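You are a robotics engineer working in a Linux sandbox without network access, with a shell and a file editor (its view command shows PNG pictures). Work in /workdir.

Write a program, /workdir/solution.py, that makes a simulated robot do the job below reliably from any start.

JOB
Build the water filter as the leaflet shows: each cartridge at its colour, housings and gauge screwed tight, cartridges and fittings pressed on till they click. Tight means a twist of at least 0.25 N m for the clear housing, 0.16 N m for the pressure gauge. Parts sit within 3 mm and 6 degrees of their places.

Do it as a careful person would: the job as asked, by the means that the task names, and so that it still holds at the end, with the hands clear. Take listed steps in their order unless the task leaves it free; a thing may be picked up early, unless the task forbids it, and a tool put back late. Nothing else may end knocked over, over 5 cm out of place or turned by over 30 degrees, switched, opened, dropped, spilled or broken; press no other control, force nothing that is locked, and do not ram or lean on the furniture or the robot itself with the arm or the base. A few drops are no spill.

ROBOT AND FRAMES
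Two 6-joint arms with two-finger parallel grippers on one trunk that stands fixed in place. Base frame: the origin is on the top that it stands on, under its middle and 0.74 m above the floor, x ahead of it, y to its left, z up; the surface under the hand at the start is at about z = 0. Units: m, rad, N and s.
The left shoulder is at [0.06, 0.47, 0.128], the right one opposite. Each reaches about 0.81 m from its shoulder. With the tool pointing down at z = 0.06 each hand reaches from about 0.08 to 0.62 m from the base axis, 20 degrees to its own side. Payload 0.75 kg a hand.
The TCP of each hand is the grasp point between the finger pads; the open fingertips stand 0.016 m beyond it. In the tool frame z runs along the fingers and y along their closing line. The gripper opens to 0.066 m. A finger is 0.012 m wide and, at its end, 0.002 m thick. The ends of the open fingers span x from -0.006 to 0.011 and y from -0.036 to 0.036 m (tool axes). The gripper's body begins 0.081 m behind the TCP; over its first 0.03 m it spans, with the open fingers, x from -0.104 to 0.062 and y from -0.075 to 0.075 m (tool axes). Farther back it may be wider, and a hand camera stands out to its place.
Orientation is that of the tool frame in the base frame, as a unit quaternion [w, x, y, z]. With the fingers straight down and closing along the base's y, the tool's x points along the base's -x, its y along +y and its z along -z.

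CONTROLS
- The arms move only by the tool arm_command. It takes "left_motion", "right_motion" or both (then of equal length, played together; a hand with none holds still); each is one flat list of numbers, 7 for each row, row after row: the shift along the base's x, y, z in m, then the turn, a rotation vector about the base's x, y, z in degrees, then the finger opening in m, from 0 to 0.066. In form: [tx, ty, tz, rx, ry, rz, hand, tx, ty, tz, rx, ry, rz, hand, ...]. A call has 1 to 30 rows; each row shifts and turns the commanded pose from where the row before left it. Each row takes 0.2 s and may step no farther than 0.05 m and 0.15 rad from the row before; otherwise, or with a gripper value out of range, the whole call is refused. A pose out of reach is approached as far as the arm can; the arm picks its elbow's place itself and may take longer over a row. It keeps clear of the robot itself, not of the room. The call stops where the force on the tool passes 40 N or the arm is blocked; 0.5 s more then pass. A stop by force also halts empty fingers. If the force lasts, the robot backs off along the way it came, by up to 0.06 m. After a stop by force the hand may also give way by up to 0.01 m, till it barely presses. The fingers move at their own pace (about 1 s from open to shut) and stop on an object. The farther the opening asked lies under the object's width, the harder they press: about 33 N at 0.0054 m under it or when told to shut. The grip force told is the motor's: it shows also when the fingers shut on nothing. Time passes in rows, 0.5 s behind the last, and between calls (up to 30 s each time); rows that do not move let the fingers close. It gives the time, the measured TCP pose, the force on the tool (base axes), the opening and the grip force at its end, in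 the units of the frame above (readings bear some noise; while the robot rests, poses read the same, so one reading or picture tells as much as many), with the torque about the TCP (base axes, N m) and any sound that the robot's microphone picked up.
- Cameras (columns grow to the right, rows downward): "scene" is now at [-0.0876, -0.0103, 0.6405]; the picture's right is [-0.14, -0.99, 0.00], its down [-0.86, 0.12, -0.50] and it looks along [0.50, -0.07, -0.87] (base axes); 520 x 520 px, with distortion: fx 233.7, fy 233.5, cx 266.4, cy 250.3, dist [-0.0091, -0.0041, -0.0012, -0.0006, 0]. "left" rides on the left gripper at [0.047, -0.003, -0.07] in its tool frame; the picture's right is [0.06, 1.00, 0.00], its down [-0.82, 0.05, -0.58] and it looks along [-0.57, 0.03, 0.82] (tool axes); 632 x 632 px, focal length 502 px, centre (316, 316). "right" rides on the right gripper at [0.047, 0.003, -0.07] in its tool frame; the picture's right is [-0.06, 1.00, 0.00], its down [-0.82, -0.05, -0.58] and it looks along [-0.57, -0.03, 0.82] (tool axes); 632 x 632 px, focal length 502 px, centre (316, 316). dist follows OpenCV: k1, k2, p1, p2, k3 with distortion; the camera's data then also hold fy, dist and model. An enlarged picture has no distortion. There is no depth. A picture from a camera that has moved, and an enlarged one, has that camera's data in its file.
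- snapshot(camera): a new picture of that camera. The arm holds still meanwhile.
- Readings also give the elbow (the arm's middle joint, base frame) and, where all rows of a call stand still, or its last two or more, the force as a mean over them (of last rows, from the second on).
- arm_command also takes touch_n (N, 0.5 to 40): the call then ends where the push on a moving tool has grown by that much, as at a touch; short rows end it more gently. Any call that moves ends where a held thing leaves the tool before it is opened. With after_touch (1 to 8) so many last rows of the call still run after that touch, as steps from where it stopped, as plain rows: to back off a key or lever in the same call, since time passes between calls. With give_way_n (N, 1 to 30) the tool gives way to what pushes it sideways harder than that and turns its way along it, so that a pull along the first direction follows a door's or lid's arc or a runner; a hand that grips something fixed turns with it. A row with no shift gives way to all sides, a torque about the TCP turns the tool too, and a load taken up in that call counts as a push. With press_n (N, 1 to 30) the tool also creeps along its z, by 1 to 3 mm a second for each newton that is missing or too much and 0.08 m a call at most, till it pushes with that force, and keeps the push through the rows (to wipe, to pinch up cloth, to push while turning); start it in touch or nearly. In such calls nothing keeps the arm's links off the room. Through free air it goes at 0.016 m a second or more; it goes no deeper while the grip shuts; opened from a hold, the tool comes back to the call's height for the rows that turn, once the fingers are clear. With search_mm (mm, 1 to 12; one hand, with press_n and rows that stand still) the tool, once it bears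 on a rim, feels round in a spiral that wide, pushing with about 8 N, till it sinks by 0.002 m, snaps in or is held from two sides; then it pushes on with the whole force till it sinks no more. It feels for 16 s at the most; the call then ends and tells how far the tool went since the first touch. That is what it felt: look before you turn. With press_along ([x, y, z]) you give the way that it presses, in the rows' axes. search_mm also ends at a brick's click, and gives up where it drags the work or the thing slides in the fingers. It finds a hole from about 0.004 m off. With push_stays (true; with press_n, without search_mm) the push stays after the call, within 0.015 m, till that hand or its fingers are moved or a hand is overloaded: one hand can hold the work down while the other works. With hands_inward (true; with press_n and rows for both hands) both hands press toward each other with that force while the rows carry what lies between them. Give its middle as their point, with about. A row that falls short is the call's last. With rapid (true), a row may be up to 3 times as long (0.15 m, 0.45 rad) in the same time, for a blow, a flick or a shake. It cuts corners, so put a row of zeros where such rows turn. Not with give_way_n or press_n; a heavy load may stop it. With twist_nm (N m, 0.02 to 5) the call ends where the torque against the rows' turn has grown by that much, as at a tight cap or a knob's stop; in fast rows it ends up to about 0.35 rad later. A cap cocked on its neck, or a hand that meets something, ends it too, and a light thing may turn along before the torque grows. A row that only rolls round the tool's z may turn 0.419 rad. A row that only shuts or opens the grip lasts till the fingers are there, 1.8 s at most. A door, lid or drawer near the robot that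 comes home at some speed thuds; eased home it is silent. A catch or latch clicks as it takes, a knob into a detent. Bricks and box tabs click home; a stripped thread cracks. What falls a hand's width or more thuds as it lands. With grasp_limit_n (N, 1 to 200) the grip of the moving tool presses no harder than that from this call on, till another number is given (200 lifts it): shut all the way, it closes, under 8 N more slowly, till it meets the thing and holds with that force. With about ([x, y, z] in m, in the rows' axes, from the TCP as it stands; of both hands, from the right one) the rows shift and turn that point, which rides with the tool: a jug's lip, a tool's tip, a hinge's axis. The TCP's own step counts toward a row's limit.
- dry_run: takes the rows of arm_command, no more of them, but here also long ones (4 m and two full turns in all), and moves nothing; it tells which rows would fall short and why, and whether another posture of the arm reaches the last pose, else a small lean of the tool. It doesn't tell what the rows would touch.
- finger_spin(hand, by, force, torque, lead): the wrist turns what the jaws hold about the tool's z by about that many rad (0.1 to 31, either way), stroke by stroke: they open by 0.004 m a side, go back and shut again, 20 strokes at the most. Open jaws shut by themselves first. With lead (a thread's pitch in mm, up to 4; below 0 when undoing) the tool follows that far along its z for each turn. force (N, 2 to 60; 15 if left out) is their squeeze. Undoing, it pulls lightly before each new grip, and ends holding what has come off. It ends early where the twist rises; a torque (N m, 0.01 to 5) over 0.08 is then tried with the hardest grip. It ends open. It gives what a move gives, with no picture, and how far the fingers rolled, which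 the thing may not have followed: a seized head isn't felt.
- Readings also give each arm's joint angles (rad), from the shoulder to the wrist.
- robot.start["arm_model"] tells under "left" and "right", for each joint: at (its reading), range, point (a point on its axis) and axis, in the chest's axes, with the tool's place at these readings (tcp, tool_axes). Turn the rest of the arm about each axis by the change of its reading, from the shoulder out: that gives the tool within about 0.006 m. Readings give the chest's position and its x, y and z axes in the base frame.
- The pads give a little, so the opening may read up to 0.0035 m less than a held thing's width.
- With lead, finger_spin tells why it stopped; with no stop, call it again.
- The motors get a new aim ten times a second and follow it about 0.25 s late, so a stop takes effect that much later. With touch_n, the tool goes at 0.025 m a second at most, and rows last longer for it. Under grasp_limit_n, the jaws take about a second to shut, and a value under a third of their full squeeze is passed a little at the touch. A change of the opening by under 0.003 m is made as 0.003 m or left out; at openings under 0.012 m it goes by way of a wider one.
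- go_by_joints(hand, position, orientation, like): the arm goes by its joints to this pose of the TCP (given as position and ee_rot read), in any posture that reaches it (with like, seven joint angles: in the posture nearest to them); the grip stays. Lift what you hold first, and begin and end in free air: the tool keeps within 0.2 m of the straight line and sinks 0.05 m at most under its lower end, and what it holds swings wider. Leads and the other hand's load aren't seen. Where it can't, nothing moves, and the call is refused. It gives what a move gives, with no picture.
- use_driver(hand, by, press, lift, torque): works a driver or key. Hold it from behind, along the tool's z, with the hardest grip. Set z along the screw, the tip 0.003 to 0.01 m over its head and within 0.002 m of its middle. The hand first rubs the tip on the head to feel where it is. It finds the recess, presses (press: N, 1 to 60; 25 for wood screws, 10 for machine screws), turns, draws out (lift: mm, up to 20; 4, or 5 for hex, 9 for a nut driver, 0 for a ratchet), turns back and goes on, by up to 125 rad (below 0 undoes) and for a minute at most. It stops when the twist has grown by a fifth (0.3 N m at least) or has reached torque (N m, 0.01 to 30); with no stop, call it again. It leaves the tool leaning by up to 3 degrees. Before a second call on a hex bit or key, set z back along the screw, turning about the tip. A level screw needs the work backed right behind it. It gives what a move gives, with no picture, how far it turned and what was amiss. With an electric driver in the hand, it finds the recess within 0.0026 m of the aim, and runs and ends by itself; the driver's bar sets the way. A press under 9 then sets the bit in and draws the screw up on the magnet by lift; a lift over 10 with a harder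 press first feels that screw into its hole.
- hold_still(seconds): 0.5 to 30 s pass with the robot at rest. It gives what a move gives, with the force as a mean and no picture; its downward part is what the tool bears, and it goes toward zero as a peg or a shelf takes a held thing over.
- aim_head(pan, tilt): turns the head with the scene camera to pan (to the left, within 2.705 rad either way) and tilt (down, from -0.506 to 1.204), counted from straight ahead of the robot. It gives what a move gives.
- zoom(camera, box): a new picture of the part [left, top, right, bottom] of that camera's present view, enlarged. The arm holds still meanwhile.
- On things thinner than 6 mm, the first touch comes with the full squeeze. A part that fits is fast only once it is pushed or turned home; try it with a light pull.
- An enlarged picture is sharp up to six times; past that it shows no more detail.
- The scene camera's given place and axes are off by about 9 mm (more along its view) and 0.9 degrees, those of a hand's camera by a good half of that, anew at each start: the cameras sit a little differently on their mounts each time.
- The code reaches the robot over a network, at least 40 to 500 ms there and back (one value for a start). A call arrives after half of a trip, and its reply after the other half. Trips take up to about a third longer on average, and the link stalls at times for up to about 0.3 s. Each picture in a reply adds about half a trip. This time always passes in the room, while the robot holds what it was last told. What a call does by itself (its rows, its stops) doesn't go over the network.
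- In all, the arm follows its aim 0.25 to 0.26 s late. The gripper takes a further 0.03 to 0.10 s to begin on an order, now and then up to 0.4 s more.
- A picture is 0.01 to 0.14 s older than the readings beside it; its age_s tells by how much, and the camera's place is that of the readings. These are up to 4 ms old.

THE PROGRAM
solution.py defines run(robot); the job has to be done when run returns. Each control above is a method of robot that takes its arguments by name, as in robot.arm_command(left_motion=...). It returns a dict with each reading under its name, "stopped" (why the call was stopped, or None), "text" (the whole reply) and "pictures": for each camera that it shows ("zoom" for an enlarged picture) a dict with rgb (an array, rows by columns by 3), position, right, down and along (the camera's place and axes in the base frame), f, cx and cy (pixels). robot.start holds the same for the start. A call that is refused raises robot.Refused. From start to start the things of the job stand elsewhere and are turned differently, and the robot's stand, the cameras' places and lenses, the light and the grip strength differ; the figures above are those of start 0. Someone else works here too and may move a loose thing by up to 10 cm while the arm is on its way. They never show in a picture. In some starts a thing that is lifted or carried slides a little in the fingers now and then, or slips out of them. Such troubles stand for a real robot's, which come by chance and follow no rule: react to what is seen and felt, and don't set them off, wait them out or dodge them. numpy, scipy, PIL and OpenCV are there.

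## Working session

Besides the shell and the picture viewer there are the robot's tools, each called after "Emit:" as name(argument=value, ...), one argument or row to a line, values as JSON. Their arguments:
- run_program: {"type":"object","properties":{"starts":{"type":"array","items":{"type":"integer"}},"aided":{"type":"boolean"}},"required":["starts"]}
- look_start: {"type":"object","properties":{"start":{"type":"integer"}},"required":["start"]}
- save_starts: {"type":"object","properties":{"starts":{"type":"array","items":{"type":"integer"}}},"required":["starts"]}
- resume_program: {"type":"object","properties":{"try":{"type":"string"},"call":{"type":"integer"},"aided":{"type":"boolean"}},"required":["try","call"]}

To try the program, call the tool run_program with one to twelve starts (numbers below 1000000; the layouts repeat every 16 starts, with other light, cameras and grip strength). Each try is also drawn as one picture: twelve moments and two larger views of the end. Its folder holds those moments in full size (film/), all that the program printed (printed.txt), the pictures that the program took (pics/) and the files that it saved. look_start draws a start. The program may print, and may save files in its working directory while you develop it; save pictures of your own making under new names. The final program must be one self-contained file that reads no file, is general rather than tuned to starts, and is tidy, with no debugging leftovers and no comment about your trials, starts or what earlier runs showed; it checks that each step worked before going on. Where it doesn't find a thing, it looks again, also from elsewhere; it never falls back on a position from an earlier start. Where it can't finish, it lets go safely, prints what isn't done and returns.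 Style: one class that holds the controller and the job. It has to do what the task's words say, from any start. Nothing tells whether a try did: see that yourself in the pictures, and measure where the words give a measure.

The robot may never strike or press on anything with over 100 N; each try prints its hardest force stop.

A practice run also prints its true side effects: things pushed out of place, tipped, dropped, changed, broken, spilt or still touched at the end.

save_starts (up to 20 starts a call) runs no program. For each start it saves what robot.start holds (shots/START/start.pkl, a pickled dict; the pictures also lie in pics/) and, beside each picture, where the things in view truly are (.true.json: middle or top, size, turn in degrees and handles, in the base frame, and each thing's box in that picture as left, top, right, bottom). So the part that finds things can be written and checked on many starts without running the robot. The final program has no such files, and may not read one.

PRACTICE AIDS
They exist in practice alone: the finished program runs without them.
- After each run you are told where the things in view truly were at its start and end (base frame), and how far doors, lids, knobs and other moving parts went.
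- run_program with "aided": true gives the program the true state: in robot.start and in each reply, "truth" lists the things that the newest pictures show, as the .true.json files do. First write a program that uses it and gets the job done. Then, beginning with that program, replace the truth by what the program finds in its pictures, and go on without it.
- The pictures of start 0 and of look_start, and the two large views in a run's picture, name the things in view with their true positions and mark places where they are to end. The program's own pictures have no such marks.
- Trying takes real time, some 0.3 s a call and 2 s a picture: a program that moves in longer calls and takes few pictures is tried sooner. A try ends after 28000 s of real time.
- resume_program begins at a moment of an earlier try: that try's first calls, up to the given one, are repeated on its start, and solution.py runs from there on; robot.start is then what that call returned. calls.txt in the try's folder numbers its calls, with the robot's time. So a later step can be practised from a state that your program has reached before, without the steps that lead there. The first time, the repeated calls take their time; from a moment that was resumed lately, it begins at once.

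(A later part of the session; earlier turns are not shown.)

```bash
cd /workdir; cat src/a_geometry.py src/b_models.py
```

```text
"""Builds the three-stage water filter with both arms.

The head camera finds the base and the parts, and each arm calibrates itself against the base with its hand
camera. Every part is then looked at closely, gripped, looked at again in the fingers, mounted and checked.
"""
import itertools
import re
from contextlib import suppress
from types import SimpleNamespace

import cv2
import numpy as np
from scipy.ndimage import map_coordinates, maximum_filter
from scipy.optimize import least_squares
from scipy.spatial.transform import Rotation

rad, norm = np.radians, np.linalg.norm
X, Y, Z = np.eye(3)


# ---------------------------------------------------------------- geometry (poses are 4 x 4, or stacks of them)

def turn(vector):
    return Rotation.from_rotvec(np.reshape(vector, (-1, 3))).as_matrix().reshape(np.shape(vector) + (3,))


def about(axis, angle):
    return turn(np.multiply.outer(angle, axis))


def pose(position=(0, 0, 0), axes=np.eye(3)):
    T = np.zeros(np.broadcast_shapes(np.shape(position)[:-1], axes.shape[:-2]) + (4, 4))
    T[..., :3, :3], T[..., :3, 3], T[..., 3, 3] = axes, position, 1
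    return T


def origin(T):
    return T[..., :3, 3]


def inv(T):
    return np.linalg.inv(T)


def place(T, points):
    """Points of a frame in the frame's parent."""
    return points @ np.swapaxes(T[..., :3, :3], -1, -2) + T[..., None, :3, 3]


def shifted(T, shift):
    return pose(origin(T) + shift, T[..., :3, :3])


def spun(T, angle):
    return T @ pose(axes=about(Z, angle))


def nudged(T, steps, frame=None):
    """T shifted and turned by each row of steps, in this frame or else in the parent's axes at T's origin."""
    frame, steps = pose(origin(T)) if frame is None else frame, np.asarray(steps, float)
    return frame @ pose(steps[..., :3], turn(steps[..., 3:])) @ (inv(frame) @ T)


def heading(vector):
    return np.arctan2(vector[..., 1], vector[..., 0])


def lean(T):
    return np.arccos(np.clip(T[..., 2, 2], -1, 1))


def ramp(value, low, high):
    return np.clip((value - low) / (high - low), 0, 1)


def circle(radius, z=0.0, count=8):
    a = np.arange(count) * 2 * np.pi / count
    return np.c_[radius * np.cos(a), radius * np.sin(a), np.full(count, z)]


def grid(*axes):
    return np.stack(np.meshgrid(*axes, indexing='ij'), -1).reshape(-1, len(axes)).astype(float)


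# A shape is an array of cone frustums, one a row: end a, end b, radius at a, radius at b, bore.

def lathe(*sections, at=(0, 0), bore=0):
    """Upright frustums from (z0, z1, r0[, r1]) in mm."""
    return np.array([[*at, s[0], *at, s[1], s[2], s[-1], bore] for s in sections]) / 1000


def pipe(points, radius):
    """Cylinders along a line of points in mm."""
    return np.array([[*a, *b, radius, radius, 0] for a, b in zip(points, points[1:])]) / 1000


def moved(T, shape):
    return np.c_[place(T, shape[:, :3]), place(T, shape[:, 3:6]), shape[:, 6:]]


def skin(frustum, density=1):
    """Points on the side of a frustum."""
    a, b, (ra, rb, _) = frustum.reshape(3, 3)
    out = circle(1, count=density * int(np.clip(600 * ra, 6, 16))) @ np.linalg.svd([b - a])[2][[1, 2, 0]]
    return np.linspace(a + ra * out, b + rb * out, 2 + int(norm(b - a) / 0.025)).reshape(-1, 3)


def gap_to_shape(points, shape):
    """Signed distance from each point to the shape."""
    length = norm(shape[:, 3:6] - shape[:, :3], axis=1)
    d = points[..., None, :] - shape[:, :3]
    along = np.einsum('...ij,ij->...i', d, shape[:, 3:6] - shape[:, :3]) / length
    off = np.sqrt(np.maximum(np.einsum('...i,...i', d, d) - along ** 2, 0))
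    side = off - shape[:, 6] - (shape[:, 7] - shape[:, 6]) * np.clip(along / length, 0, 1)
    side = np.maximum(side, np.where(shape[:, 8] > 0, shape[:, 8] - off, -1))
    end = np.maximum(-along, along - length)
    return (np.hypot(np.maximum(side, 0), np.maximum(end, 0)) + np.minimum(np.maximum(side, end), 0)).min(-1)


def gap_to_box(points, T, half):
    """Signed distance from each point to a box that stands on the frame T."""
    d = abs(place(inv(T), points) - half * Z) - half
    return norm(np.maximum(d, 0), axis=-1) + np.minimum(d.max(-1), 0)


# ---------------------------------------------------------------- the arms

UPPER_ARM, CRANK, FOREARM, WRIST = np.hypot(0.06, 0.3), np.arctan2(0.06, 0.3), 0.3, 0.1997
REACH = 0.599
LIMITS = rad([[-150, -95, 5, -110, 12, -166], [150, 66, 165, 110, 121, 166]])
PLAY = rad([0.11, 0.66, 0.25, 0.1, 0.12, 0.09])
WIDEST, TIP, PAD = 0.066, 0.016, 0.003
FINGERTIPS, CAMERA, CAMERA_AXIS = np.array([[PAD, 0, TIP], [0.047, 0, -0.07], [-0.57, 0, 0.82]])


def elbow_of(arm, q):
    R = arm.stand[:3, :3] @ about(Z, arm.side * q[..., 0]) @ about(Y, q[..., 1] + CRANK)
    return origin(arm.stand) + UPPER_ARM * R[..., 2]


def forward(arm, q):
    forearm = arm.stand[:3, :3] @ about(Z, arm.side * q[..., 0]) @ about(Y, q[..., 1] + q[..., 2])
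    R = forearm @ about(Z, arm.side * q[..., 3]) @ about(Y, q[..., 4]) @ about(Z, arm.side * q[..., 5])
    return pose(elbow_of(arm, q) + FOREARM * forearm[..., 2] + WRIST * R[..., 2], R)


def wrist_of(T):
    return origin(T) - WRIST * T[..., :3, 2]


def inverse(arm, T):
    T = inv(arm.stand) @ T
    w = wrist_of(T)
    bend = np.arccos(np.clip(((w * w).sum(-1) - UPPER_ARM ** 2 - FOREARM ** 2) / (2 * UPPER_ARM * FOREARM), -1, 0.9995))
    rise = (np.arctan2(norm(w[..., :2], axis=-1), w[..., 2])
            - np.arctan2(FOREARM * np.sin(bend), UPPER_ARM + FOREARM * np.cos(bend)))
    M = np.swapaxes(about(Z, heading(w)) @ about(Y, rise + bend), -1, -2) @ T[..., :3, :3]
    return np.stack([arm.side * heading(w), rise - CRANK, bend + CRANK, arm.side * heading(M[..., 2]),
                     lean(M), arm.side * np.arctan2(M[..., 2, 1], -M[..., 2, 0])], -1)


def stretch(arm, T):
    return norm(wrist_of(T) - origin(arm.stand), axis=-1)


def reaches(arm, T):
    q = inverse(arm, T)
    return (stretch(arm, T) <= REACH) & ((q >= LIMITS[0]) & (q <= LIMITS[1])).all(-1)


def drawn_in(arm, T):
    """The tool pose leaned as far as the wrist's range demands, and moved level toward the shoulder into reach."""
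    T = pose(origin(T), forward(arm, np.minimum(inverse(arm, T), [4, 4, 4, 4, LIMITS[1, 4] - 0.01, 4]))[:3, :3])
    w = wrist_of(T) - origin(arm.stand)
    room = np.sqrt(max((REACH - 0.001) ** 2 - w[2] ** 2, 0.01))
    return shifted(T, w * [1, 1, 0] * min(room / norm(w[:2]) - 1, 0))


def joint_path(arm, q, goals, step):
    """Joint angles from q on, along straight lines of the TCP through the goals."""
    path = np.array([q])
    for goal in goals:
        q, end = path[-1], inverse(arm, goal)
        start = origin(forward(arm, q))
        count = int(np.ceil(max(norm(origin(goal) - start) / step, abs(end - q).max() / min(6 * step, 0.13), 1e-3)))
        axes = forward(arm, np.linspace(q, end, count + 1))[:, :3, :3]
        path = np.vstack([path, inverse(arm, pose(np.linspace(start, origin(goal), count + 1), axes))[1:]])
    return path


def rows_through(aims, step):
    """Rows of shifts and turns through these poses, no longer than about step, that slow down at the end."""
    legs = np.c_[np.diff(origin(aims), axis=0), Rotation.from_matrix(aims[1:, :3, :3] @ inv(aims[:-1, :3, :3])).as_rotvec()]
    counts = np.maximum(norm(legs[:, :3], axis=1) / (1.2 * step), norm(legs[:, 3:], axis=1) / min(7 * step, 0.148))
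    counts = np.ceil(counts + 1e-9).astype(int)
    rows = np.repeat(legs * [1, 1, 1, *np.degrees([1, 1, 1])] / counts[:, None], counts, 0)
    while norm(rows[-1, :3]) > 0.1 * step + 0.0005:
        rows = np.vstack([rows[:-1], np.outer([0.6, 0.4], rows[-1])])
    return rows


def tool_pose(position, yaw, tilt=0.0):
    """Fingers down, closing across yaw, their tips leaning toward yaw by tilt."""
    return pose(position, about(Z, yaw) @ about(Y, np.pi - tilt))


def backed(T, distance):
    return shifted(T, -np.asarray(distance)[..., None] * T[..., :3, 2])


def bearing(arm, position):
    return heading(position - origin(arm.stand))


def finger_points(opening, side, spacing=15):
    """Points on one finger, in the tool frame."""
    back = np.linspace(-16, 75, 1 + int(91 / spacing))
    width = np.interp(back, [-16, 0, 20, 45, 55], [7, 12, 18, 26, 20])
    faces = zip(np.interp(back, [0, 55], [0, 6]), np.interp(back, [-16, 0, 20, 40, 55], [3, 9, 19, 27, 30]))
    return np.array([[x * w + 2.5 * (b < 10), side * (500 * opening + y), -b] for b, w, face in zip(back, width, faces)
                     for x in np.linspace(-1, 1, int(45 / spacing)) for y in face]) / 1000


PALM = np.vstack([grid([-22, 0, 22], np.linspace(-76, 76, 9), [-75]), grid([-22, 22], [-76, -38, 38, 76], [-100]),
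                  grid([-35, 35], [-20, 0, 20], [-75]), grid([40, 62], [-12, 12], [-70, -95]),
                  grid([-110, -85, -60], [-30, 0, 30], [-95, -140]),
                  circle(35, -130), circle(35, -170), circle(35, -210)]) / 1000


def hand_points(opening, spacing=15):
    return np.vstack([finger_points(opening, 1, spacing), finger_points(opening, -1, spacing), PALM])


# ---------------------------------------------------------------- the parts (mm; z up from each one's foot)

YAWS = rad(np.arange(0, 360, 15))
RIGHTING_TILTS = rad([0, 15, -15, 30, -30, 38, -38, 45, -45, 52])
TILTS = rad([0, 8, -8, 16, -16, 24, -24, 32, -32, 45, -45])


def model(shape, marks, rims=None, lines=np.zeros((0, 6)), fallen=(), flat=False):
    """Marks are (colour, weight, points), and fallen has those that count once the thing has toppled;
    rims tell which ends of each frustum show as an edge; a flat thing shows its silhouette alone."""
    marks, fallen = ([(tint, weight, np.array(points) / 1000) for tint, weight, points in some] for some in (marks, fallen))
    return SimpleNamespace(shape=shape, lines=lines, rims=rims or [(1, 1)] * len(shape), marks=marks, fallen=fallen, flat=flat,
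                           skin=np.vstack([lines[:, :3], *map(skin, shape)]))


def part_model(shape, marks, rims, width, grips, steepest, waist, rests, wall=0, bored=False, faceted=False, **looks):
    """A part and its grasps, by grip and yaw. A grip is (height of the pads, height of the fingertips' lowest corner);
    width is what the fingers close on, at the wall's radius if they pinch one; steepest is their tilt in mounting.
    Once it has fallen it rests at one of the (lean, roll) and is taken by its waist; a bored part's ends differ by a hole alone."""
    part = model(shape, marks, rims, **looks)
    part.waist, part.bored = waist / 1000, bored
    rests = pose(axes=np.array([about(Y, tilt) @ about(Z, roll) for tilt, roll in rad([(0, 0), *rests])]))
    points = place(rests, part.skin)
    part.rests = shifted(rests, -np.c_[(points.min(1) + points.max(1))[:, :2] / 2, points[..., 2].min(1)])
    upright = ~shape[:, [0, 1, 3, 4]].any(1)
    part.core = model(shape[upright], marks, list(itertools.compress(rims, upright)), **looks)
    part.round, part.height = upright.all(), part.skin[:, 2].max()
    part.radius = max(part.height / 2, 0.024)
    part.width, part.opening, part.steepest = width / 1000, min((width + (14 if wall else 24)) / 1000, WIDEST), rad(steepest)
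    ranks, pads, tips, walls, part.tilts = np.array(
        [(rank, *grip, side, tilt) for rank, grip in enumerate(np.array(grips) / 1000)
         for side in sorted({wall / 1000, -wall / 1000}) for tilt in TILTS]).T
    depth = (pads - tips - 0.007 * abs(np.sin(part.tilts))) / np.cos(part.tilts)
    pinch = np.c_[0 * pads, walls, pads]
    held = backed(tool_pose(pinch, 0, part.tilts), TIP - np.clip(depth, 0.001, 0.02)) @ pose(-PAD * X)
    part.grasps = spun(np.eye(4), YAWS) @ held[:, None]
    top = -(place(inv(held), part.skin)[..., 2]).min(1)
    part.standoffs = np.maximum(top + TIP + 0.022, 0.05)
    shut, wide = hand_points(part.width, 9), hand_points(part.opening, 9)
    probes = np.vstack([shut[shut[:, 2] < -0.004], *[wide - back * Z for back in (0.0, 0.015, 0.03, 0.045)]])
    probes = place(part.grasps[:, :1] if part.round else part.grasps, probes)
    gaps = np.array([gap_to_shape(probes, frustum[None]).min(-1) for frustum in shape])
    brushing = ramp(gaps[shape[:, 3] > 0].min(0, initial=1), 0.005, 0)
    eye = origin(part.grasps @ pose(CAMERA))
    beside = eye * [1, 1, 0] * (shape[:, 6].max() + 0.004) / norm(eye[..., :2], axis=-1, keepdims=True)
    blind = ramp(gap_to_shape(np.linspace(beside, eye, 40), shape).min(0), 0.003, 0)
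    tilts = np.degrees(part.tilts)[:, None]
    costs = (tilts / 16) ** 2 + 0.1 * (tilts < 0) + 0.5 * ranks[:, None] + 3 * brushing + 5 * blind + 3 * faceted * (YAWS % np.pi > 0.1)
    part.costs = np.where(gaps.min(0) > 0.0005, costs, np.inf)
    return part


def grip_of(part, index, yaw):
    return SimpleNamespace(T=part.grasps[index, yaw], width=part.width, opening=part.opening, standoff=part.standoffs[index])


def fallen_grips(part, T):
    """Grips from above of a fallen part by its waist, with the fingertips clear of the floor."""
    waist, points = place(T, part.waist * Z)[0], place(T, part.skin)
    body = points[abs(part.skin[:, 2] - part.waist) < 0.026] - waist
    upended = T[2, 2] < -0.9
    for yaw, tilt in grid(YAWS[::2], RIGHTING_TILTS):
        tool = tool_pose(waist, yaw + heading(T[:3, 0 if upended else 2]), tilt)
        oblique = abs(np.sin(2 * yaw)) * (not (upended and part.round))
        low, high = np.quantile(body @ tool[:3, 1], [0, 1])
        width, opening = high - low, min(high - low + 0.016, WIDEST)
        tool = tool @ pose([-PAD, (low + high) / 2, 0.009 - TIP])
        tool = inv(T) @ shifted(tool, max(points[:, 2].min() + 0.003 - place(tool, hand_points(width)[:-len(PALM)])[:, 2].min(), 0) * Z)
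        probes = np.vstack([hand_points(width + 0.004, 9), *[hand_points(opening, 9) - back * Z for back in (0.015, 0.03, 0.045)]])
        if width < WIDEST - 0.008 and gap_to_shape(place(tool, probes), part.shape).min() > 0:
            standoff = max(TIP + 0.022 - place(inv(tool), part.skin)[:, 2].min(), 0.05)
            yield SimpleNamespace(T=tool, width=width, opening=opening, standoff=standoff, cost=tilt ** 2 + 8 * oblique)


def axis_points(*heights):
    return [(0, 0, z) for z in heights]


def edge_line(corners, spacing):
    """Points and directions along a line of corners; such an edge shows to an eye on the left of its direction."""
    corners = np.array(corners) / 1000
    return np.array([[*a + (b - a) * t, *(b - a) / norm(b - a)] for a, b in zip(corners, corners[1:])
                     for t in np.linspace(0, 1, int(1000 * norm(b - a) / spacing))[1:-1]])


def border(x, y, z):
    return [(x, y, z), (-x, y, z), (-x, -y, z), (x, -y, z), (x, y, z)]


def cartridge(tint):
    return part_model(lathe((0, 86.2, 18), (86.2, 88, 18, 16.4)),
                      [(tint, 1, axis_points(10, 25, 40, 55)), (tint, 1, circle(11, 88)), (tint, -1, circle(25, 88))],
                      [(1, 0), (1, 1)], width=36, grips=[(52, 40), (72, 60)], steepest=17,
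                      waist=52, rests=[(90, 0), (65, 0)], bored=True, fallen=[(tint, 1, axis_points(8, 26, 44, 62, 80))])


NECK = [(x, 0, z) for x, z in [(0, 34.4), (0, 110), (2.5, 120), (7.5, 127.5), (15.5, 133), (25, 136), (36, 136.8),
                               (47, 135), (56.5, 128.5), (62, 118.5), (63, 108), (63, 98)]]
PARTS = {
    'housing': part_model(
        lathe((0, 18.5, 27.5), (18.5, 110.5, 26.4), (110.5, 124.5, 27.5), (124.5, 128, 27.5, 24.6)),
        [('grey', 1, circle(18, 128)), ('white', 0.5, circle(18, 128)), ('white', -0.7, circle(45, 128))],
        [(1, 1), (0, 0), (1, 1), (0, 1)], width=54, grips=[(116, 104), (92, 80)], steepest=25,
        waist=92, rests=[(90, 0)], fallen=[('grey', 1, axis_points(30, 60, 90, 120)), ('white', 1, axis_points(114, 124))]),
    'green cartridge': cartridge('green'),
    'black cartridge': cartridge('black'),
    'ring': part_model(
        lathe((0, 6, 28.45), bore=22.05), [('red', 1, circle(25.5, 4, 16)), ('red', -1, circle(10, 4))],
        [(1, 1)], width=6.2, grips=[(3, 0.8)], steepest=33, waist=3, rests=[], wall=25.3),
    'knob': part_model(
        lathe((0, 13, 11.5), (13, 24.5, 16.9), (24.5, 27, 16.9, 15)),
        [('blue', 1, circle(11, 27)), ('blue', -1, circle(26, 22))],
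        [(1, 0), (1, 0), (1, 1)], width=33, grips=[(19, 10)], steepest=25,
        waist=19, rests=[(66, 0), (90, 0), (180, 0)], bored=True, fallen=[('blue', 1, [*circle(9, 2), *circle(14, 20)])], flat=True),
    'wheel': part_model(
        lathe((0, 11.7, 15), (11.7, 13, 15, 13.9)), [('yellow', 1, circle(7, 13)), ('yellow', -1, circle(23, 10))],
        [(1, 0), (1, 1)], width=30, grips=[(8, 3)], steepest=17,
        waist=6.5, rests=[(90, 0), (180, 0)], bored=True, fallen=[('yellow', 1, circle(10, 6.5))]),
    'gauge': part_model(
        lathe((0, 14, 10.5), (14, 32, 20), (32, 34, 20, 17.3)), [('white', 1, circle(10, 34)), ('white', -1, circle(23, 34))],
        [(1, 0), (1, 0), (1, 1)], width=40, grips=[(24, 14)], steepest=9,
        waist=23, rests=[(56, 0), (90, 0), (180, 0)], fallen=[('odd', 1, circle(15, 22)), ('yellow', 0.5, circle(7, 2))]),
    'white cartridge': cartridge('white'),
    'elbow': part_model(
        np.vstack([lathe((0, 15, 12.5), (15, 31.7, 10.6), (31.7, 35.8, 10.6, 6.5)),
                   pipe([(5, 0, 25), (23.8, 0, 25)], 8.6), pipe([(23.8, 0, 25), (27.8, 0, 25)], 6.8)]),
        [('grey', 1, circle(6, 34)), ('grey', 0.5, axis_points(8, 20)), ('grey', -1, circle(38, 20))],
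        [(1, 1), (0, 0), (1, 1), (0, 1), (0, 1)], width=25, grips=[(11, 4)], steepest=17, faceted=True,
        waist=25, rests=[(97, 80), (97, -80), (180, 0)], fallen=[('grey', 1, [*circle(8, 8), *circle(6, 25)]), ('blue', 0.5, [(26, 0, 25)])]),
    'spout': part_model(
        np.vstack([lathe((0, 28.7, 16), (28.7, 34.4, 16, 11)), pipe(NECK, 4)]),
        [('grey', 1, circle(13.5, 31.5)), ('grey', 1, NECK[4:9]), ('grey', -0.5, circle(26, 30))],
        [(1, 0), (1, 1)] + [(0, 0)] * 11, width=8, grips=[(88, 72)], steepest=9,
        waist=17, rests=grid([74, 97, 111], [85, -85]),
        fallen=[('odd', 1, [*axis_points(4, 10, 16, 22, 28, 45, 56, 67, 78, 89, 100), *NECK]),
                ('odd', -0.6, [*grid([-16, 16], [0], [50, 75, 100]), (32, 0, 120), (46, 0, 105), (32, 0, 152)])]),
}

PLATE = np.array([0.07, 0.19, 0.0165])
SOCKETS = [(20, 82), (20, 0), (20, -82)]
STUDS = {'gauge': (-38, 152, 4.1, 44.8), 'elbow': (35, 158, 4.7, 45.5), 'wheel': (-46, 0, 3, 39.3),
         'knob': (-38, -152, 3.9, 45.5), 'spout': (35, -158, 5.8, 45.7)}
BASE = model(
    np.vstack([lathe((33, 52, 21.7), (52, 53, 21.7, 20.9), (53, 68.2, 5), at=at) for at in SOCKETS]
              + [lathe((33, top, radius), at=(x, y)) for x, y, radius, top in STUDS.values()]),
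    [('white', 1, [(x, y + d, 53) for x, y in SOCKETS for d in (-13, 13)]),
     ('grey', 2, grid([-55, 0, 55], [-175, -120, -41, 41, 120, 175], [33])),
     ('grey', -1, [*grid([-100, 110], [-150, -50, 50, 150], [0]), *grid([-30, 30], [-225, 225], [0])])],
    rims=[(1, 0), (1, 0), (0, 1)] * 3 + [(0, 1)] * 5,
    lines=np.vstack([edge_line(border(69.1, 189.1, 30.5), 8), edge_line(border(69.4, 189.5, 1.9)[::-1], 8)]))

# The open fingers in the tool frame, by the edges that they show to the hand's camera.
FINGER = np.array([(13.63, 47.39, -12), (8.56, 33.1, 16.26), (-1.64, 32.93, 15.84), (-15.01, 36.68, -20)])
FINGERS = model(np.zeros((0, 9)), [('black', 1, grid([0, 5], [-35, 35], [0, 10])), ('black', -1, grid([0, 5], [-29, 29], [8, 14]))],
                lines=np.vstack([edge_line(FINGER[::way] * [1, side, 1], 1.8) for side in (-1, 1) for way in (-1, 1)]))

# The leaflet, from the right end of its lower edge, leans back against the window sill.
LEAFLET_WIDTH, LEAFLET_SLOPE, SILL = 0.42, 0.72, 0.17
LEAFLET = model(np.zeros((0, 9)), [('grey', 2, grid([4, 12], np.arange(15, 380, 20), [4])),
                                   ('wood', 2, grid([-5, -12], np.arange(15, 380, 20), [0])),
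                                   ('grey', 1, grid(np.arange(20, 160, 20), [6, 14], [0])),
                                   ('wood', 1, grid(np.arange(20, 160, 20), [-6, -14], [0]))])


def seat(kind, at, home, entry, yaw=0):
    """A place on the base: the height of the part's foot when it is home, and when it first meets its guide."""
    return SimpleNamespace(kind=kind, T=spun(pose(np.array([*at[:2], home]) / 1000), rad(yaw)), entry=(entry - home) / 1000)


def new_part(kind, T, seat=None):
    return SimpleNamespace(kind=kind, model=PARTS[kind], T=T, seat=seat, pushes=0, fast=False, done=False)


STEPS = ([seat(kind, STUDS[kind], 33, STUDS[kind][3]) for kind in ('gauge', 'knob', 'wheel')]
         + [seat('elbow', STUDS['elbow'], 33, STUDS['elbow'][3], yaw=90)]
         + [seat('ring', at, 33, 53) for at in SOCKETS]
         + [seat(colour + ' cartridge', at, 53, 68.2) for colour, at in zip(('white', 'black', 'green'), SOCKETS)]
         + [seat('housing', at, 39, 141) for at in SOCKETS]
         + [seat('spout', STUDS['spout'], 33, STUDS['spout'][3], yaw=-90)])
# The twist to reach, with room for the wrist's friction, and the heights of the fingertips for turning.
THREADS = {'gauge': SimpleNamespace(twist=0.36, tips=[0.014]),
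           'housing': SimpleNamespace(twist=0.5, tips=[0.104, 0.09, 0.078, 0.066])}

MAST = np.vstack([lathe((0, 75, 52)), pipe([(0, 0, 60), (-30, 0, 260), (-80, 0, 600)], 42)])
TURRET = lathe((-128, -108, 110), (-108, 90, 70))
SPOTS = grid(np.arange(-0.03, 0.7, 0.005), np.arange(-0.56, 0.56, 0.005), [0]).reshape(146, -1, 3)
BENCH = 0.52
REST_HEIGHT, CHAMFER = 0.012, 0.001
HOVER = 0.016
SLACK = 0.01
RELAY_COST = 3
PATIENCE = 14
PUSH, FINGERTIP_PUSH = 25, 30
STROKE = rad(162)
```

```bash
cd /workdir; cat src/c_vision.py src/d_arm.py
```

```text
# ---------------------------------------------------------------- pictures

def blur(image, sigma):
    return cv2.GaussianBlur(image, (0, 0), sigma)


def wood_colour(rgb):
    sample = rgb[::4, ::4].reshape(-1, 3) + 6.0
    r, g, b = sample.T
    wood = sample[(r > 1.05 * g) & (r < 1.8 * g) & (g > 1.2 * b) & (g < 2.8 * b) & (g > 30)]
    return np.median(wood, 0) if len(wood) > 300 else np.array([135, 100, 60])


def tints(rgb, wood):
    """How much each pixel looks like each colour, with the wooden top as the colour reference."""
    r, g, b = np.moveaxis((blur(rgb, 1) + 6) / wood * [1.35, 1, 0.6], 2, 0).astype('f4')
    green, blue = ramp(g / np.maximum(r, b), 1.1, 1.28), ramp(b / np.maximum(r, g), 1.08, 1.25)
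    grey = ramp(b / r, 0.52, 0.66) * ramp(r / g, 1.33, 1.22) * (1 - green) * (1 - blue)
    wooden = ramp(b / r, 0.66, 0.52) * ramp(r / g, 1.1, 1.2) * ramp(r / g, 2.2, 1.7)
    black = np.maximum(grey * ramp(g, 1.1, 0.75), ramp(g, 0.5, 0.3))
    yellow = ramp(g * g / b, 2.3, 3.4) * ramp(g / b, 1.8, 2.1) * ramp(r / g, 1.6, 1.4)
    return dict(red=ramp(r / g, 1.7, 2.2), green=green, blue=blue * ramp(b - g, 0.05, 0.15), grey=grey, white=grey * ramp(g, 0.9, 1.5),
                wood=wooden, black=black, yellow=yellow, odd=np.max([1 - wooden, black, yellow], 0))


def fill_flutes(rgb, blue):
    """Paints over the knob and the small bays of its flutes, which leaves it the silhouette of two plain cylinders."""
    mask = cv2.morphologyEx((blue > 0.5).astype('u1'), cv2.MORPH_OPEN, np.ones((5, 5), 'u1'))
    for contour in cv2.findContours(mask, cv2.RETR_EXTERNAL, cv2.CHAIN_APPROX_SIMPLE)[0]:
        corners = np.sort(cv2.convexHull(contour, returnPoints=False)[:, 0])
        bays = [contour[np.arange(a, b + 1) % len(contour)] for a, b in zip(corners, [*corners[1:], corners[0] + len(contour)])]
        small = [cv2.contourArea(bay) < 0.014 * cv2.contourArea(contour) for bay in bays]
        cv2.fillPoly(rgb, [np.vstack([bay[:1] if fill else bay for bay, fill in zip(bays, small)])], cv2.mean(rgb, mask))


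def develop(view):
    """A copy of a view with the pictures of colours and edges, which take up much memory."""
    rgb = view.rgb.astype('f4')
    colours = tints(rgb, view.wood)
    fill_flutes(rgb, colours['blue'])
    shade = np.log(blur(rgb, 0.7) + 25)
    gx, gy = cv2.Sobel(shade, -1, 1, 0) / 8, cv2.Sobel(shade, -1, 0, 1) / 8
    return SimpleNamespace(**vars(view), plain=view, shade=shade, tints=colours, grains={},
                           tensor=np.stack([gx * gx - gy * gy, 2 * gx * gy, gx * gx + gy * gy], -1).sum(2))


def make_view(picture, wood=None):
    u, _, v = np.linalg.svd(np.c_[picture['right'], picture['down'], picture['along']])
    rgb = picture['rgb']
    return SimpleNamespace(T=pose(picture['position'], u @ v), f=picture['f'], centre=np.array([picture['cx'], picture['cy']]),
                           rgb=rgb, wood=wood_colour(rgb) if wood is None else wood, open=np.ones(rgb.shape[:2], 'u1'))


def project(view, points, camera=None):
    p = place(inv(view.T if camera is None else camera), points)
    return p[..., :2] / np.maximum(p[..., 2:], 1e-3) * view.f + view.centre


def pick(view, image, pixels):
    """The image's values at these pixels, and which of them the view shows."""
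    height, width = view.open.shape
    u, v = np.rint(pixels[..., 0]).astype(int), np.rint(pixels[..., 1]).astype(int)
    inside = (u > 1) & (u < width - 2) & (v > 1) & (v < height - 2)
    u, v = u.clip(0, width - 1), v.clip(0, height - 1)
    return image[v, u], inside & (view.open[v, u] > 0)


def in_sight(points, eye, shape, toward=1):
    """Which points have nothing of the shape between them and the eye, or else behind them."""
    way = toward * (eye - points) / norm(eye - points, axis=1)[:, None]
    probes = points[:, None] + np.geomspace(0.001, 0.16, 22)[:, None] * way[:, None]
    ends, radii = shape[:, :6].reshape(-1, 2, 3), shape[:, 6:8].max(1)[:, None]
    near = ((ends.max(1) + radii > probes.min((0, 1))) & (ends.min(1) - radii < probes.max((0, 1)))).all(1)
    return gap_to_shape(probes, shape[near]).min(1) > -0.0002 if near.any() else np.ones(len(points), bool)


def outline(model, eye, others=None):
    """Points and directions of the edges that a model shows to an eye, all in the model's frame."""
    lines = model.lines[(np.cross(Z, model.lines[:, 3:]) * (eye - model.lines[:, :3])).sum(1) > 0]
    points, ways = [lines[:, :3]], [lines[:, 3:]]
    for (*ends, ra, rb, bore), rims in zip(model.shape, model.rims):
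        a, b = np.reshape(ends, (2, 3))
        length = norm(b - a)
        axis = (b - a) / length
        front = eye - a - (eye - a) @ axis * axis
        distance = norm(front)
        front, beside = front / distance, np.cross(axis, front / distance)
        if bore:
            out = circle(1, count=64)
            section = np.array([(r + i * CHAMFER * side, z + (1 - i) * CHAMFER * up) for i in (0, 1)
                                for r, side in ((ra, -1), (bore, 1)) for z, up in ((0, 1), (length, -1))])
            corners = a + section[:, :1, None] * out + section[:, 1:, None] * Z
            aside = ((corners - eye) * np.cross(np.cross(Z, out), corners.mean(0) - eye)).sum(-1)
            points += [corners[k, np.arange(len(out))] for k in (aside.argmin(0), aside.argmax(0))]
            ways += [np.cross(Z, out)] * 2
            continue
        for centre, radius in itertools.compress([(a, ra), (b, rb)], rims):
            out = circle(1, count=int(np.clip(radius * 2200, 12, 48))) @ [front, beside, axis]
            points.append(centre + radius * out)
            ways.append(np.cross(axis, out))
        graze = (ra + (rb - ra) * ((eye - a) @ axis) / length) / distance
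        if abs(graze) < 0.95:
            count = int(np.ceil(min(length / 0.004, 14)))
            for side in (-1, 1):
                out = graze * front + side * np.sqrt(1 - graze ** 2) * beside
                run = b - a + (rb - ra) * out
                points.append(a + ra * out + np.outer((np.arange(count) + 0.5) / count, run))
                ways.append(np.tile(run / norm(run), (count, 1)))
    points, ways = np.vstack(points), np.vstack(ways)
    solids = model.shape[model.shape[:, 8] == 0]
    seen = in_sight(points, eye, solids if others is None else np.vstack([solids, others]))
    if model.flat:
        seen &= in_sight(points, eye, solids, -1)
    return points[seen], ways[seen]


def edges_of(view, model, T, others=None):
    back = inv(T)
    return outline(model, place(back, view.T[:3, 3])[0], None if others is None else moved(back, others))


def shown(view, model, T, others=None):
    """How many of a model's edge points lie in plain view."""
    return pick(view, view.open, project(view, place(T, edges_of(view, model, T, others)[0])))[1].sum()


def across(view, points, ways):
    """Where edge points show in the picture, and the edges' normals there."""
    pixels = project(view, points)
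    way = project(view, points + 1e-4 * ways) - pixels
    return pixels, way[..., ::-1] * [1, -1] / np.maximum(norm(way, axis=-1, keepdims=True), 1e-9)


def edge_score(view, edges, poses, sigma):
    """For each pose, from -1 to 1: how well the picture's edges run along the model's."""
    sigma = 2 ** (round(2 * np.log2(sigma)) / 2)
    if sigma not in view.grains:
        tensor = blur(view.tensor, sigma)
        view.grains[sigma] = tensor[..., :2] / (tensor[..., 2:] + 0.002 / sigma)
    points, ways = edges
    pixels, n = across(view, place(poses, points), ways @ np.swapaxes(poses[..., :3, :3], -1, -2))
    found, seen = pick(view, view.grains[sigma], pixels)
    agree = found[..., 0] * (n[..., 0] ** 2 - n[..., 1] ** 2) + found[..., 1] * 2 * n[..., 0] * n[..., 1]
    return (agree * seen).sum(-1) / np.maximum(seen.sum(-1), np.clip(len(points) / 4, 12, 35))


def edge_scores(view, edges, poses, sigma):
    return np.concatenate([edge_score(view, edges, some, sigma) for some in np.array_split(poses, 1 + len(poses) // 200)])


def colour_score(view, model, poses):
    """For each pose, up to 1: how well the picture's colours match the model's."""
    total = weights = 0
    for tint, weight, points in model.fallen if model.fallen and lean(poses).mean() > 0.8 else model.marks:
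        found, seen = pick(view, view.tints[tint], project(view, place(poses, points)))
        total = total + weight * (found * seen).mean(-1)
        weights = weights + max(weight, 0) * np.maximum(seen.mean(-1), 0.4)
    return total / weights if model.marks else 1


def score(view, model, poses, sigma=1, others=None):
    """For each of several poses that lie close together, up to 1: how well the picture shows the model there."""
    edges = edges_of(view, model, poses[len(poses) // 2], others)
    return edge_scores(view, edges, poses, sigma) + 0.5 * colour_score(view, model, poses) - 0.5


def pixel_size(view, T):
    return norm(origin(T) - origin(view.T)) / view.f


def search(view, model, T, spans, frame=None, others=None):
    """The pose within spans of T (three shifts, three turns) that matches the view best, and its score."""
    spans, pixel = np.array(spans, float), pixel_size(view, T)
    pivot = origin(T if frame is None else frame)
    lever = np.r_[1, 1, 1, [norm(place(T, model.skin) - pivot, axis=1).max()] * 3]
    step = 1.5 * pixel
    while np.prod(2 * np.ceil(spans * lever / step) + 1) > 3000:
        step *= 1.2
    while True:
        counts = np.ceil(spans * lever / step).astype(int)
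        shares = grid(*[np.arange(-n, n + 1) / max(n, 1) for n in counts])
        poses = nudged(T, shares * spans, frame)
        scores = score(view, model, poses, max(0.5 * step / pixel, 1), others)
        T = poses[(scores - 0.02 * norm(shares, axis=1)).argmax()]
        if step < 1.6 * pixel:
            return T, scores.max()
        spans, step = np.minimum(spans, 1.2 * step / lever), max(step / 2.5, 1.5 * pixel)


def match(view, model, T, width, others=None):
    """The model's edge points that have a picture edge within width pixels, with its place and normal."""
    points, ways = edges_of(view, model, T, others)
    pixels, n = across(view, place(T, points), ways @ T[:3, :3].T)
    offsets = np.arange(-width - 1, width + 1.1, 0.5)
    probes = pixels[:, None] + offsets[:, None] * n[:, None]
    values = np.stack([map_coordinates(view.shade[..., c], probes.T[::-1], order=1, mode='nearest').T
                       for c in range(3)], -1)
    slope = norm(values[:, 2:] - values[:, :-2], axis=-1)
    peak = (slope[:, 1:-1] >= slope[:, :-2]) & (slope[:, 1:-1] > slope[:, 2:])
    k = (peak * slope[:, 1:-1] * np.exp(-(offsets[2:-2] / (width + 0.5)) ** 2)).argmax(1)
    rows = np.arange(len(k))
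    low, top, high = (slope[rows, k + i] for i in range(3))
    offset = offsets[k + 2] + 0.25 * (low - high) / np.minimum(low - 2 * top + high, -1e-6)
    good = peak[rows, k] & (top > 0.03) & pick(view, view.open, probes)[1].all(1)
    return points[good], (pixels + offset[:, None] * n)[good], n[good]


def misfit(view, matches, T, camera=None):
    points, pixels, normals = matches
    return ((project(view, place(T, points), camera) - pixels) * normals).sum(1)


def refine(view, model, T, spreads, frame=None, others=None, widths=(4, 3, 2)):
    """T moved onto the picture's edges; spreads tell how far it may be off in each of the six ways."""
    spreads, x = np.array(spreads, float), np.zeros(6)
    for width in widths:
        points, pixels, normals = match(view, model, nudged(T, x * spreads, frame), width, others)
        for _ in range(4):
            poses = nudged(T, (x + 0.01 * np.eye(7, 6)) * spreads, frame)
            errors = ((project(view, place(poses, points)) - pixels) * normals).sum(-1)
            slopes = (errors[:6] - errors[6]) / 0.01
            weighted = slopes / (1 + (3 * errors[6] / width) ** 2) / (1 + len(points) / 30) * (3 / width) ** 2
            x -= np.linalg.solve(weighted @ slopes.T + np.eye(6), weighted @ errors[6] + x)
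    return nudged(T, x * spreads, frame)


def fit(view, model, T, ranges, spreads, frame=None, others=None):
    """The best match, and its score, within ever wider ranges of T; a good match ends the search,
    and a poor one has to be much better to count."""
    best = None, -np.inf
    for spans in ranges:
        found, _ = search(view, model, T, spans, frame, others)
        found = refine(view, model, found, spreads, frame, others, widths=(8, 5, 3, 2))
        quality = score(view, model, found[None], max(0.0002 / pixel_size(view, T), 1), others)[0]
        if quality > best[1] + 0.04 + 0.5 * max(0.6 - quality, 0):
            best = found, quality
        if quality > 0.65:
            break
    return best


def cover(mask, pixels):
    cv2.fillConvexPoly(mask, cv2.convexHull(np.rint(pixels).clip(-5000, 5000).astype('i4')), 1)


def explain(view, bodies, tints=()):
    """Takes these colours, or else all, of known convex bodies out of the view, so that they pass for nothing else."""
    mask = np.zeros_like(view.open)
    for points in bodies:
        if place(inv(view.T), points)[:, 2].min() > 0.03:
            cover(mask, project(view, points))
    for tint in tints or list(view.tints):
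        view.tints[tint] = view.tints[tint] * (1 - cv2.dilate(mask, np.ones((5, 5), 'u1')))


def read_end(view, part, T):
    """Looks at the end of a bored part that faces the camera. Gives T, turned end for end if a hole shows
    where none belongs or the reverse, and how uneven that end looks."""
    eye = place(inv(T), origin(view.T))[0]
    rings = np.array([circle(radius, part.height * (eye[2] > 0), 24) for radius in (0.0015, 0.0075)])
    colours, seen = pick(view, blur(view.rgb, 1), project(view, place(T, rings)))
    if not (part.bored and seen.all()) or abs(eye[2] - part.height / 2) < part.height / 2 + 0.35 * norm(eye):
        return T, 0
    middle, face = np.log(colours.sum(-1) + 15.0)
    right = (np.median(face) - np.median(middle) > 0.3) == (eye[2] < 0)
    return T if right else T @ pose(part.height * Z, about(Y, np.pi)), face.std()


def silhouette(view, shape):
    mask = np.zeros_like(view.open)
    for frustum in shape:
        cover(mask, project(view, skin(frustum, 3)))
    return mask


def merit(view, part, T, quality):
    """A match's score plus how much more the part's colour shows within its silhouette than close round it;
    nothing for a poor match or one that lies largely out of sight."""
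    mask = silhouette(view, moved(T, part.shape))
    band = cv2.distanceTransform(1 - mask, cv2.DIST_L2, 3) < 0.003 / pixel_size(view, T)
    tint = view.tints[(part.fallen or part.marks)[0][0]]
    contrast = cv2.mean(tint, mask * view.open)[0] - cv2.mean(tint, band * (1 - mask) * view.open)[0]
    return (quality + contrast) * (quality > 0.33 and pick(view, mask, project(view, place(T, part.skin)))[1].mean() > 0.75)


def freedom(part, T):
    """How far off the first match of a resting part may be, in each of the six ways."""
    askew = abs(T[2, 2]) < 0.95
    return [0.003, 0.003, 0.002, 0.05 * askew, 0.05 * askew, 0.05 * (askew or not part.round)]


def settle_in(view, part, T, others):
    """The best match, and its score, of a part that rests as T has it, but turned any way and shifted by up to its radius."""
    spreads = freedom(part, T)
    yaws = np.arange(0, 2 * np.pi, 0.009 / np.ptp(part.skin, axis=0).max()) if spreads[5] else [0]
    for reach, step in (part.radius, 0.0045), (0.005, 0.0017):
        shifts = grid(*[np.arange(-reach, reach + step / 2, step)] * 2, [0])
        turned = nudged(T, np.outer(yaws, np.eye(6)[5]), pose(place(T, part.skin).mean(0)))
        colours = np.array([colour_score(view, part, shifted(one, shifts)) for one in turned])
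        if colours.max() < 0.3:
            return T, 0
        tries = [shifted(turned[i], shifts[np.argsort(-colours[i])[:60]]) for i in np.argsort(-colours.max(1))[:25]]
        T = np.concatenate(tries)[np.argmax([score(view, part, poses, max(step / 2 / pixel_size(view, T), 1)) for poses in tries])]
    return fit(view, part, T, [[0.002, 0.002, 0, 0, 0, 3 * spreads[5]]], spreads, others=others)


def spot(view, part, spots, peaks, others):
    """Upright poses, with their scores, where the view shows a part; spots is a map of places, NaN where none can be."""
    free = ~np.isnan(spots[..., 0])
    colour = colour_score(view, part, pose(spots[free]))
    free[free] = colour > 0.1
    if not free.any():
        return []
    poses = spun(pose(spots[free]), heading(origin(view.T) - spots[free]))
    edges = outline(part.core, np.array([0.4, 0, 0.6]))
    rough = np.full(free.shape, -1.0)
    rough[free] = 0.5 * colour[colour > 0.1] + edge_scores(view, edges, poses, 0.002 / pixel_size(view, poses[len(poses) // 2]))
    tops = np.flatnonzero((rough == maximum_filter(rough, 7))[free])
    found = []
    for T in poses[tops[np.argsort(-rough[free][tops])[:peaks]]]:
        if not part.round:
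            tries = nudged(T, grid(*[np.linspace(-0.008, 0.008, 9)] * 2, *[[0]] * 4))
            tries = [spun(tries, yaw) for yaw in np.arange(0, 6.28, 0.21)]
            T = np.concatenate(tries)[np.argmax([score(view, part, t, max(0.0012 / pixel_size(view, T), 1)) for t in tries])]
        spans = [0.006, 0.006, 0, 0, 0, 0] if part.round else [0.003, 0.003, 0, 0, 0, 0.15]
        found.append(search(view, part, T, spans, others=others))
    return found


def oddities(view, spots, backdrop):
    """The places on a map of spots, likeliest first, that show something other than wood and other than a backdrop does."""
    odd = view.tints['odd'] * (ramp(abs(view.shade - develop(backdrop).shade).max(-1), 0.08, 0.2) if backdrop else view.open)
    values, seen = pick(view, blur(odd, 0.007 * view.f / view.T[2, 3]), project(view, spots + 0.014 * Z))
    values = values * seen
    peaks = (values == maximum_filter(values, 11)) & (values > 0.2)
    return sorted(zip(values[peaks], spots[peaks]), key=lambda item: -item[0])


# ---------------------------------------------------------------- the robot at work

class Setback(Exception):
    """A step did not go as planned."""


class FilterBuilder:
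    def __init__(self, robot):
        self.robot = robot
        self.reading = dict(robot.start)
        self.arms = [self.new_arm('left', -1), self.new_arm('right', 1)]
        self.scene_fix = np.eye(4)
        self.tiles = self.base_box = self.base = self.leaflet = None
        self.parts, self.last_places, self.vantages, self.backdrops = [], [], [], []
        self.clicked = False

    def new_arm(self, hand, side):
        """An arm's state: `told` is the arm as its readings have it, `errors` its calibration."""
        stand = pose([0.06, -0.47 * side, 0.128])
        arm = SimpleNamespace(hand=hand, side=side, stand=stand, told=SimpleNamespace(side=side, stand=stand),
                              errors=np.zeros((3, 6)), opening=WIDEST, parked=False, wood=None, shunned=[],
                              load=None, grip=None, hold=None, source=None)
        self.forget_aim(arm)
        return arm

    # ------------------------------------------------------------ moving

    def call(self, control, **arguments):
        try:
            reply = getattr(self.robot, control)(**arguments)
        except self.robot.Refused as refusal:
            raise Setback(f'{control} was refused: {refusal}') from refusal
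        self.reading.update(reply)
        return reply

    def read(self, arm):
        return pose(self.reading[arm.hand + '_position'],
                    Rotation.from_quat(np.roll(self.reading[arm.hand + '_ee_rot'], -1)).as_matrix())

    def joints(self, arm):
        return inverse(arm.told, self.read(arm)) + arm.errors[0]

    def tool(self, arm):
        return forward(arm, self.joints(arm))

    def width(self, arm):
        return self.reading[arm.hand + '_grip_width']

    def forget_aim(self, arm):
        arm.aim, arm.bias = self.read(arm), np.zeros(6)

    def send(self, arm, rows, **options):
        """Plays rows. A stop or a short row leaves the robot's aim where the hand is, and a press shifts it there."""
        arm.parked = False
        for i in range(0, len(rows), 30):
            reply = self.call('arm_command', **{arm.hand + '_motion': np.ravel(rows[i:i + 30]).tolist()}, **options)
            self.listen(arm, reply['text'].partition('heard:')[2].partition('\n')[0])
            stopped = reply['stopped'] or ('out of reach' if 'out of reach' in reply['text'] else None)
            if stopped:
                self.forget_aim(arm)
                return stopped
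        if 'press_n' in options:
            arm.aim = pose(origin(self.read(arm)), arm.aim[:3, :3])
        return None

    def listen(self, arm, heard):
        """Notes a click; a pop tells that the push fit under the hand has come undone."""
        for sound in re.findall('snap|click|pop', heard):
            self.clicked = sound != 'pop'
            for part in self.parts:
                if sound == 'pop' and part.kind not in ('ring', *THREADS) and norm((part.T - self.tool(arm))[:2, 3]) < 0.035:
                    part.fast = part.done = False

    def wait(self, arm, rows=1, **options):
        return self.send(arm, [[0] * 6 + [arm.opening]] * rows, **options)

    def fingers(self, arm, opening):
        arm.opening = opening
        self.wait(arm)

    def press(self, arm, force, **options):
        """Presses straight down and eases off again."""
        self.wait(arm, 12, press_n=force, press_along=[0, 0, -1], **options)
        if force > 5:
            self.wait(arm, 5, press_n=3, press_along=[0, 0, -1])

    def roll(self, arm, angle, step=0.41, **options):
        """Turns the wrist alone, clockwise seen from behind; tells why it stopped early, if it did."""
        count = 1 + int(abs(angle) / step)
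        row = [0, 0, 0, *np.degrees(arm.aim[:3, 2] * angle / count), arm.opening]
        arm.aim = spun(arm.aim, angle)
        return self.send(arm, [row] * count, **options)

    def twist(self, arm):
        return -self.read(arm)[:3, 2] @ self.reading[arm.hand + '_wrist_torque']

    def lag(self, arm):
        return inverse(arm.told, arm.aim) - inverse(arm.told, self.read(arm))

    def move(self, arm, *goals, step=0.04, tries=3):
        """Moves through the goals, leading each joint by its sag and by its friction play."""
        path = joint_path(arm, self.joints(arm), goals, step)
        lag, aims = self.lag(arm), [arm.aim]
        for q, way in zip(path[1:], np.diff(path, axis=0)):
            lag = lag + (arm.bias + np.sign(way) * PLAY - lag) * ramp(abs(way), 0, rad(0.06)) ** 2
            aims.append(forward(arm.told, q - arm.errors[0] + lag))
        arm.aim = aims[-1]
        stopped = self.send(arm, [[*row, arm.opening] for row in rows_through(np.array(aims), step)])
        if stopped and tries and ('out of reach' in stopped or 'left the tool' in stopped and not arm.load):
            nearest = norm(inverse(arm, np.array(goals)) - self.joints(arm), axis=1).argmin()
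            self.move(arm, *goals[nearest:], step=step, tries=tries - 1)
            return
        if stopped:
            arm.shunned.append(goals[-1])
            raise Setback(f'the {arm.hand} arm stopped: {stopped}')
        lag = self.lag(arm)
        arm.bias = np.clip(arm.bias, lag - PLAY, lag + PLAY)
        if step <= 0.008:
            sliding = (self.joints(arm) - path[0]) * np.sign(way) > rad(0.15)
            arm.bias[sliding] = (lag - np.sign(way) * PLAY)[sliding]

    def settle(self, arm, goal, aside=0.001, upright=0.0012, tries=10):
        """Brings the load's foot, or else the fingertips, to where the goal has them; gives the error that is left.
        Small errors are trimmed by the elbow and the wrist alone, which have the least play."""
        point, errors = origin(arm.hold) if arm.load else FINGERTIPS, []
        while True:
            q = self.joints(arm)
            points = place(forward(arm, q + 1e-4 * np.eye(7, 6)), point)[:, 0]
            errors.append(error := points[6] - place(goal, point)[0])
            leeway = max(len(errors) / 4, 1)
            stuck = len(errors) > 2 and norm(error) > 0.0025 and norm(error - errors[-3]) < 0.001
            if (norm(error[:2]) < leeway * aside and abs(error[2]) < leeway * upright or len(errors) > tries
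                    or stuck or self.reading[arm.hand + '_ft_force'][2] > 7 and error[2] > upright):
                return error
            slopes, first = (points[2:5] - points[6]).T / 1e-4, int(abs(error[2]) < 0.7 * upright)
            trim = 0.9 * np.linalg.solve(slopes[:3 - first, first:], error[:3 - first])
            if norm(error) > 0.008 or norm(trim) > rad(4) or lean(inv(goal) @ self.tool(arm)) > rad(2.5):
                self.move(arm, goal, step=0.004)
            else:
                q[2 + first:5] -= trim
                self.move(arm, forward(arm, q), step=0.003)
```

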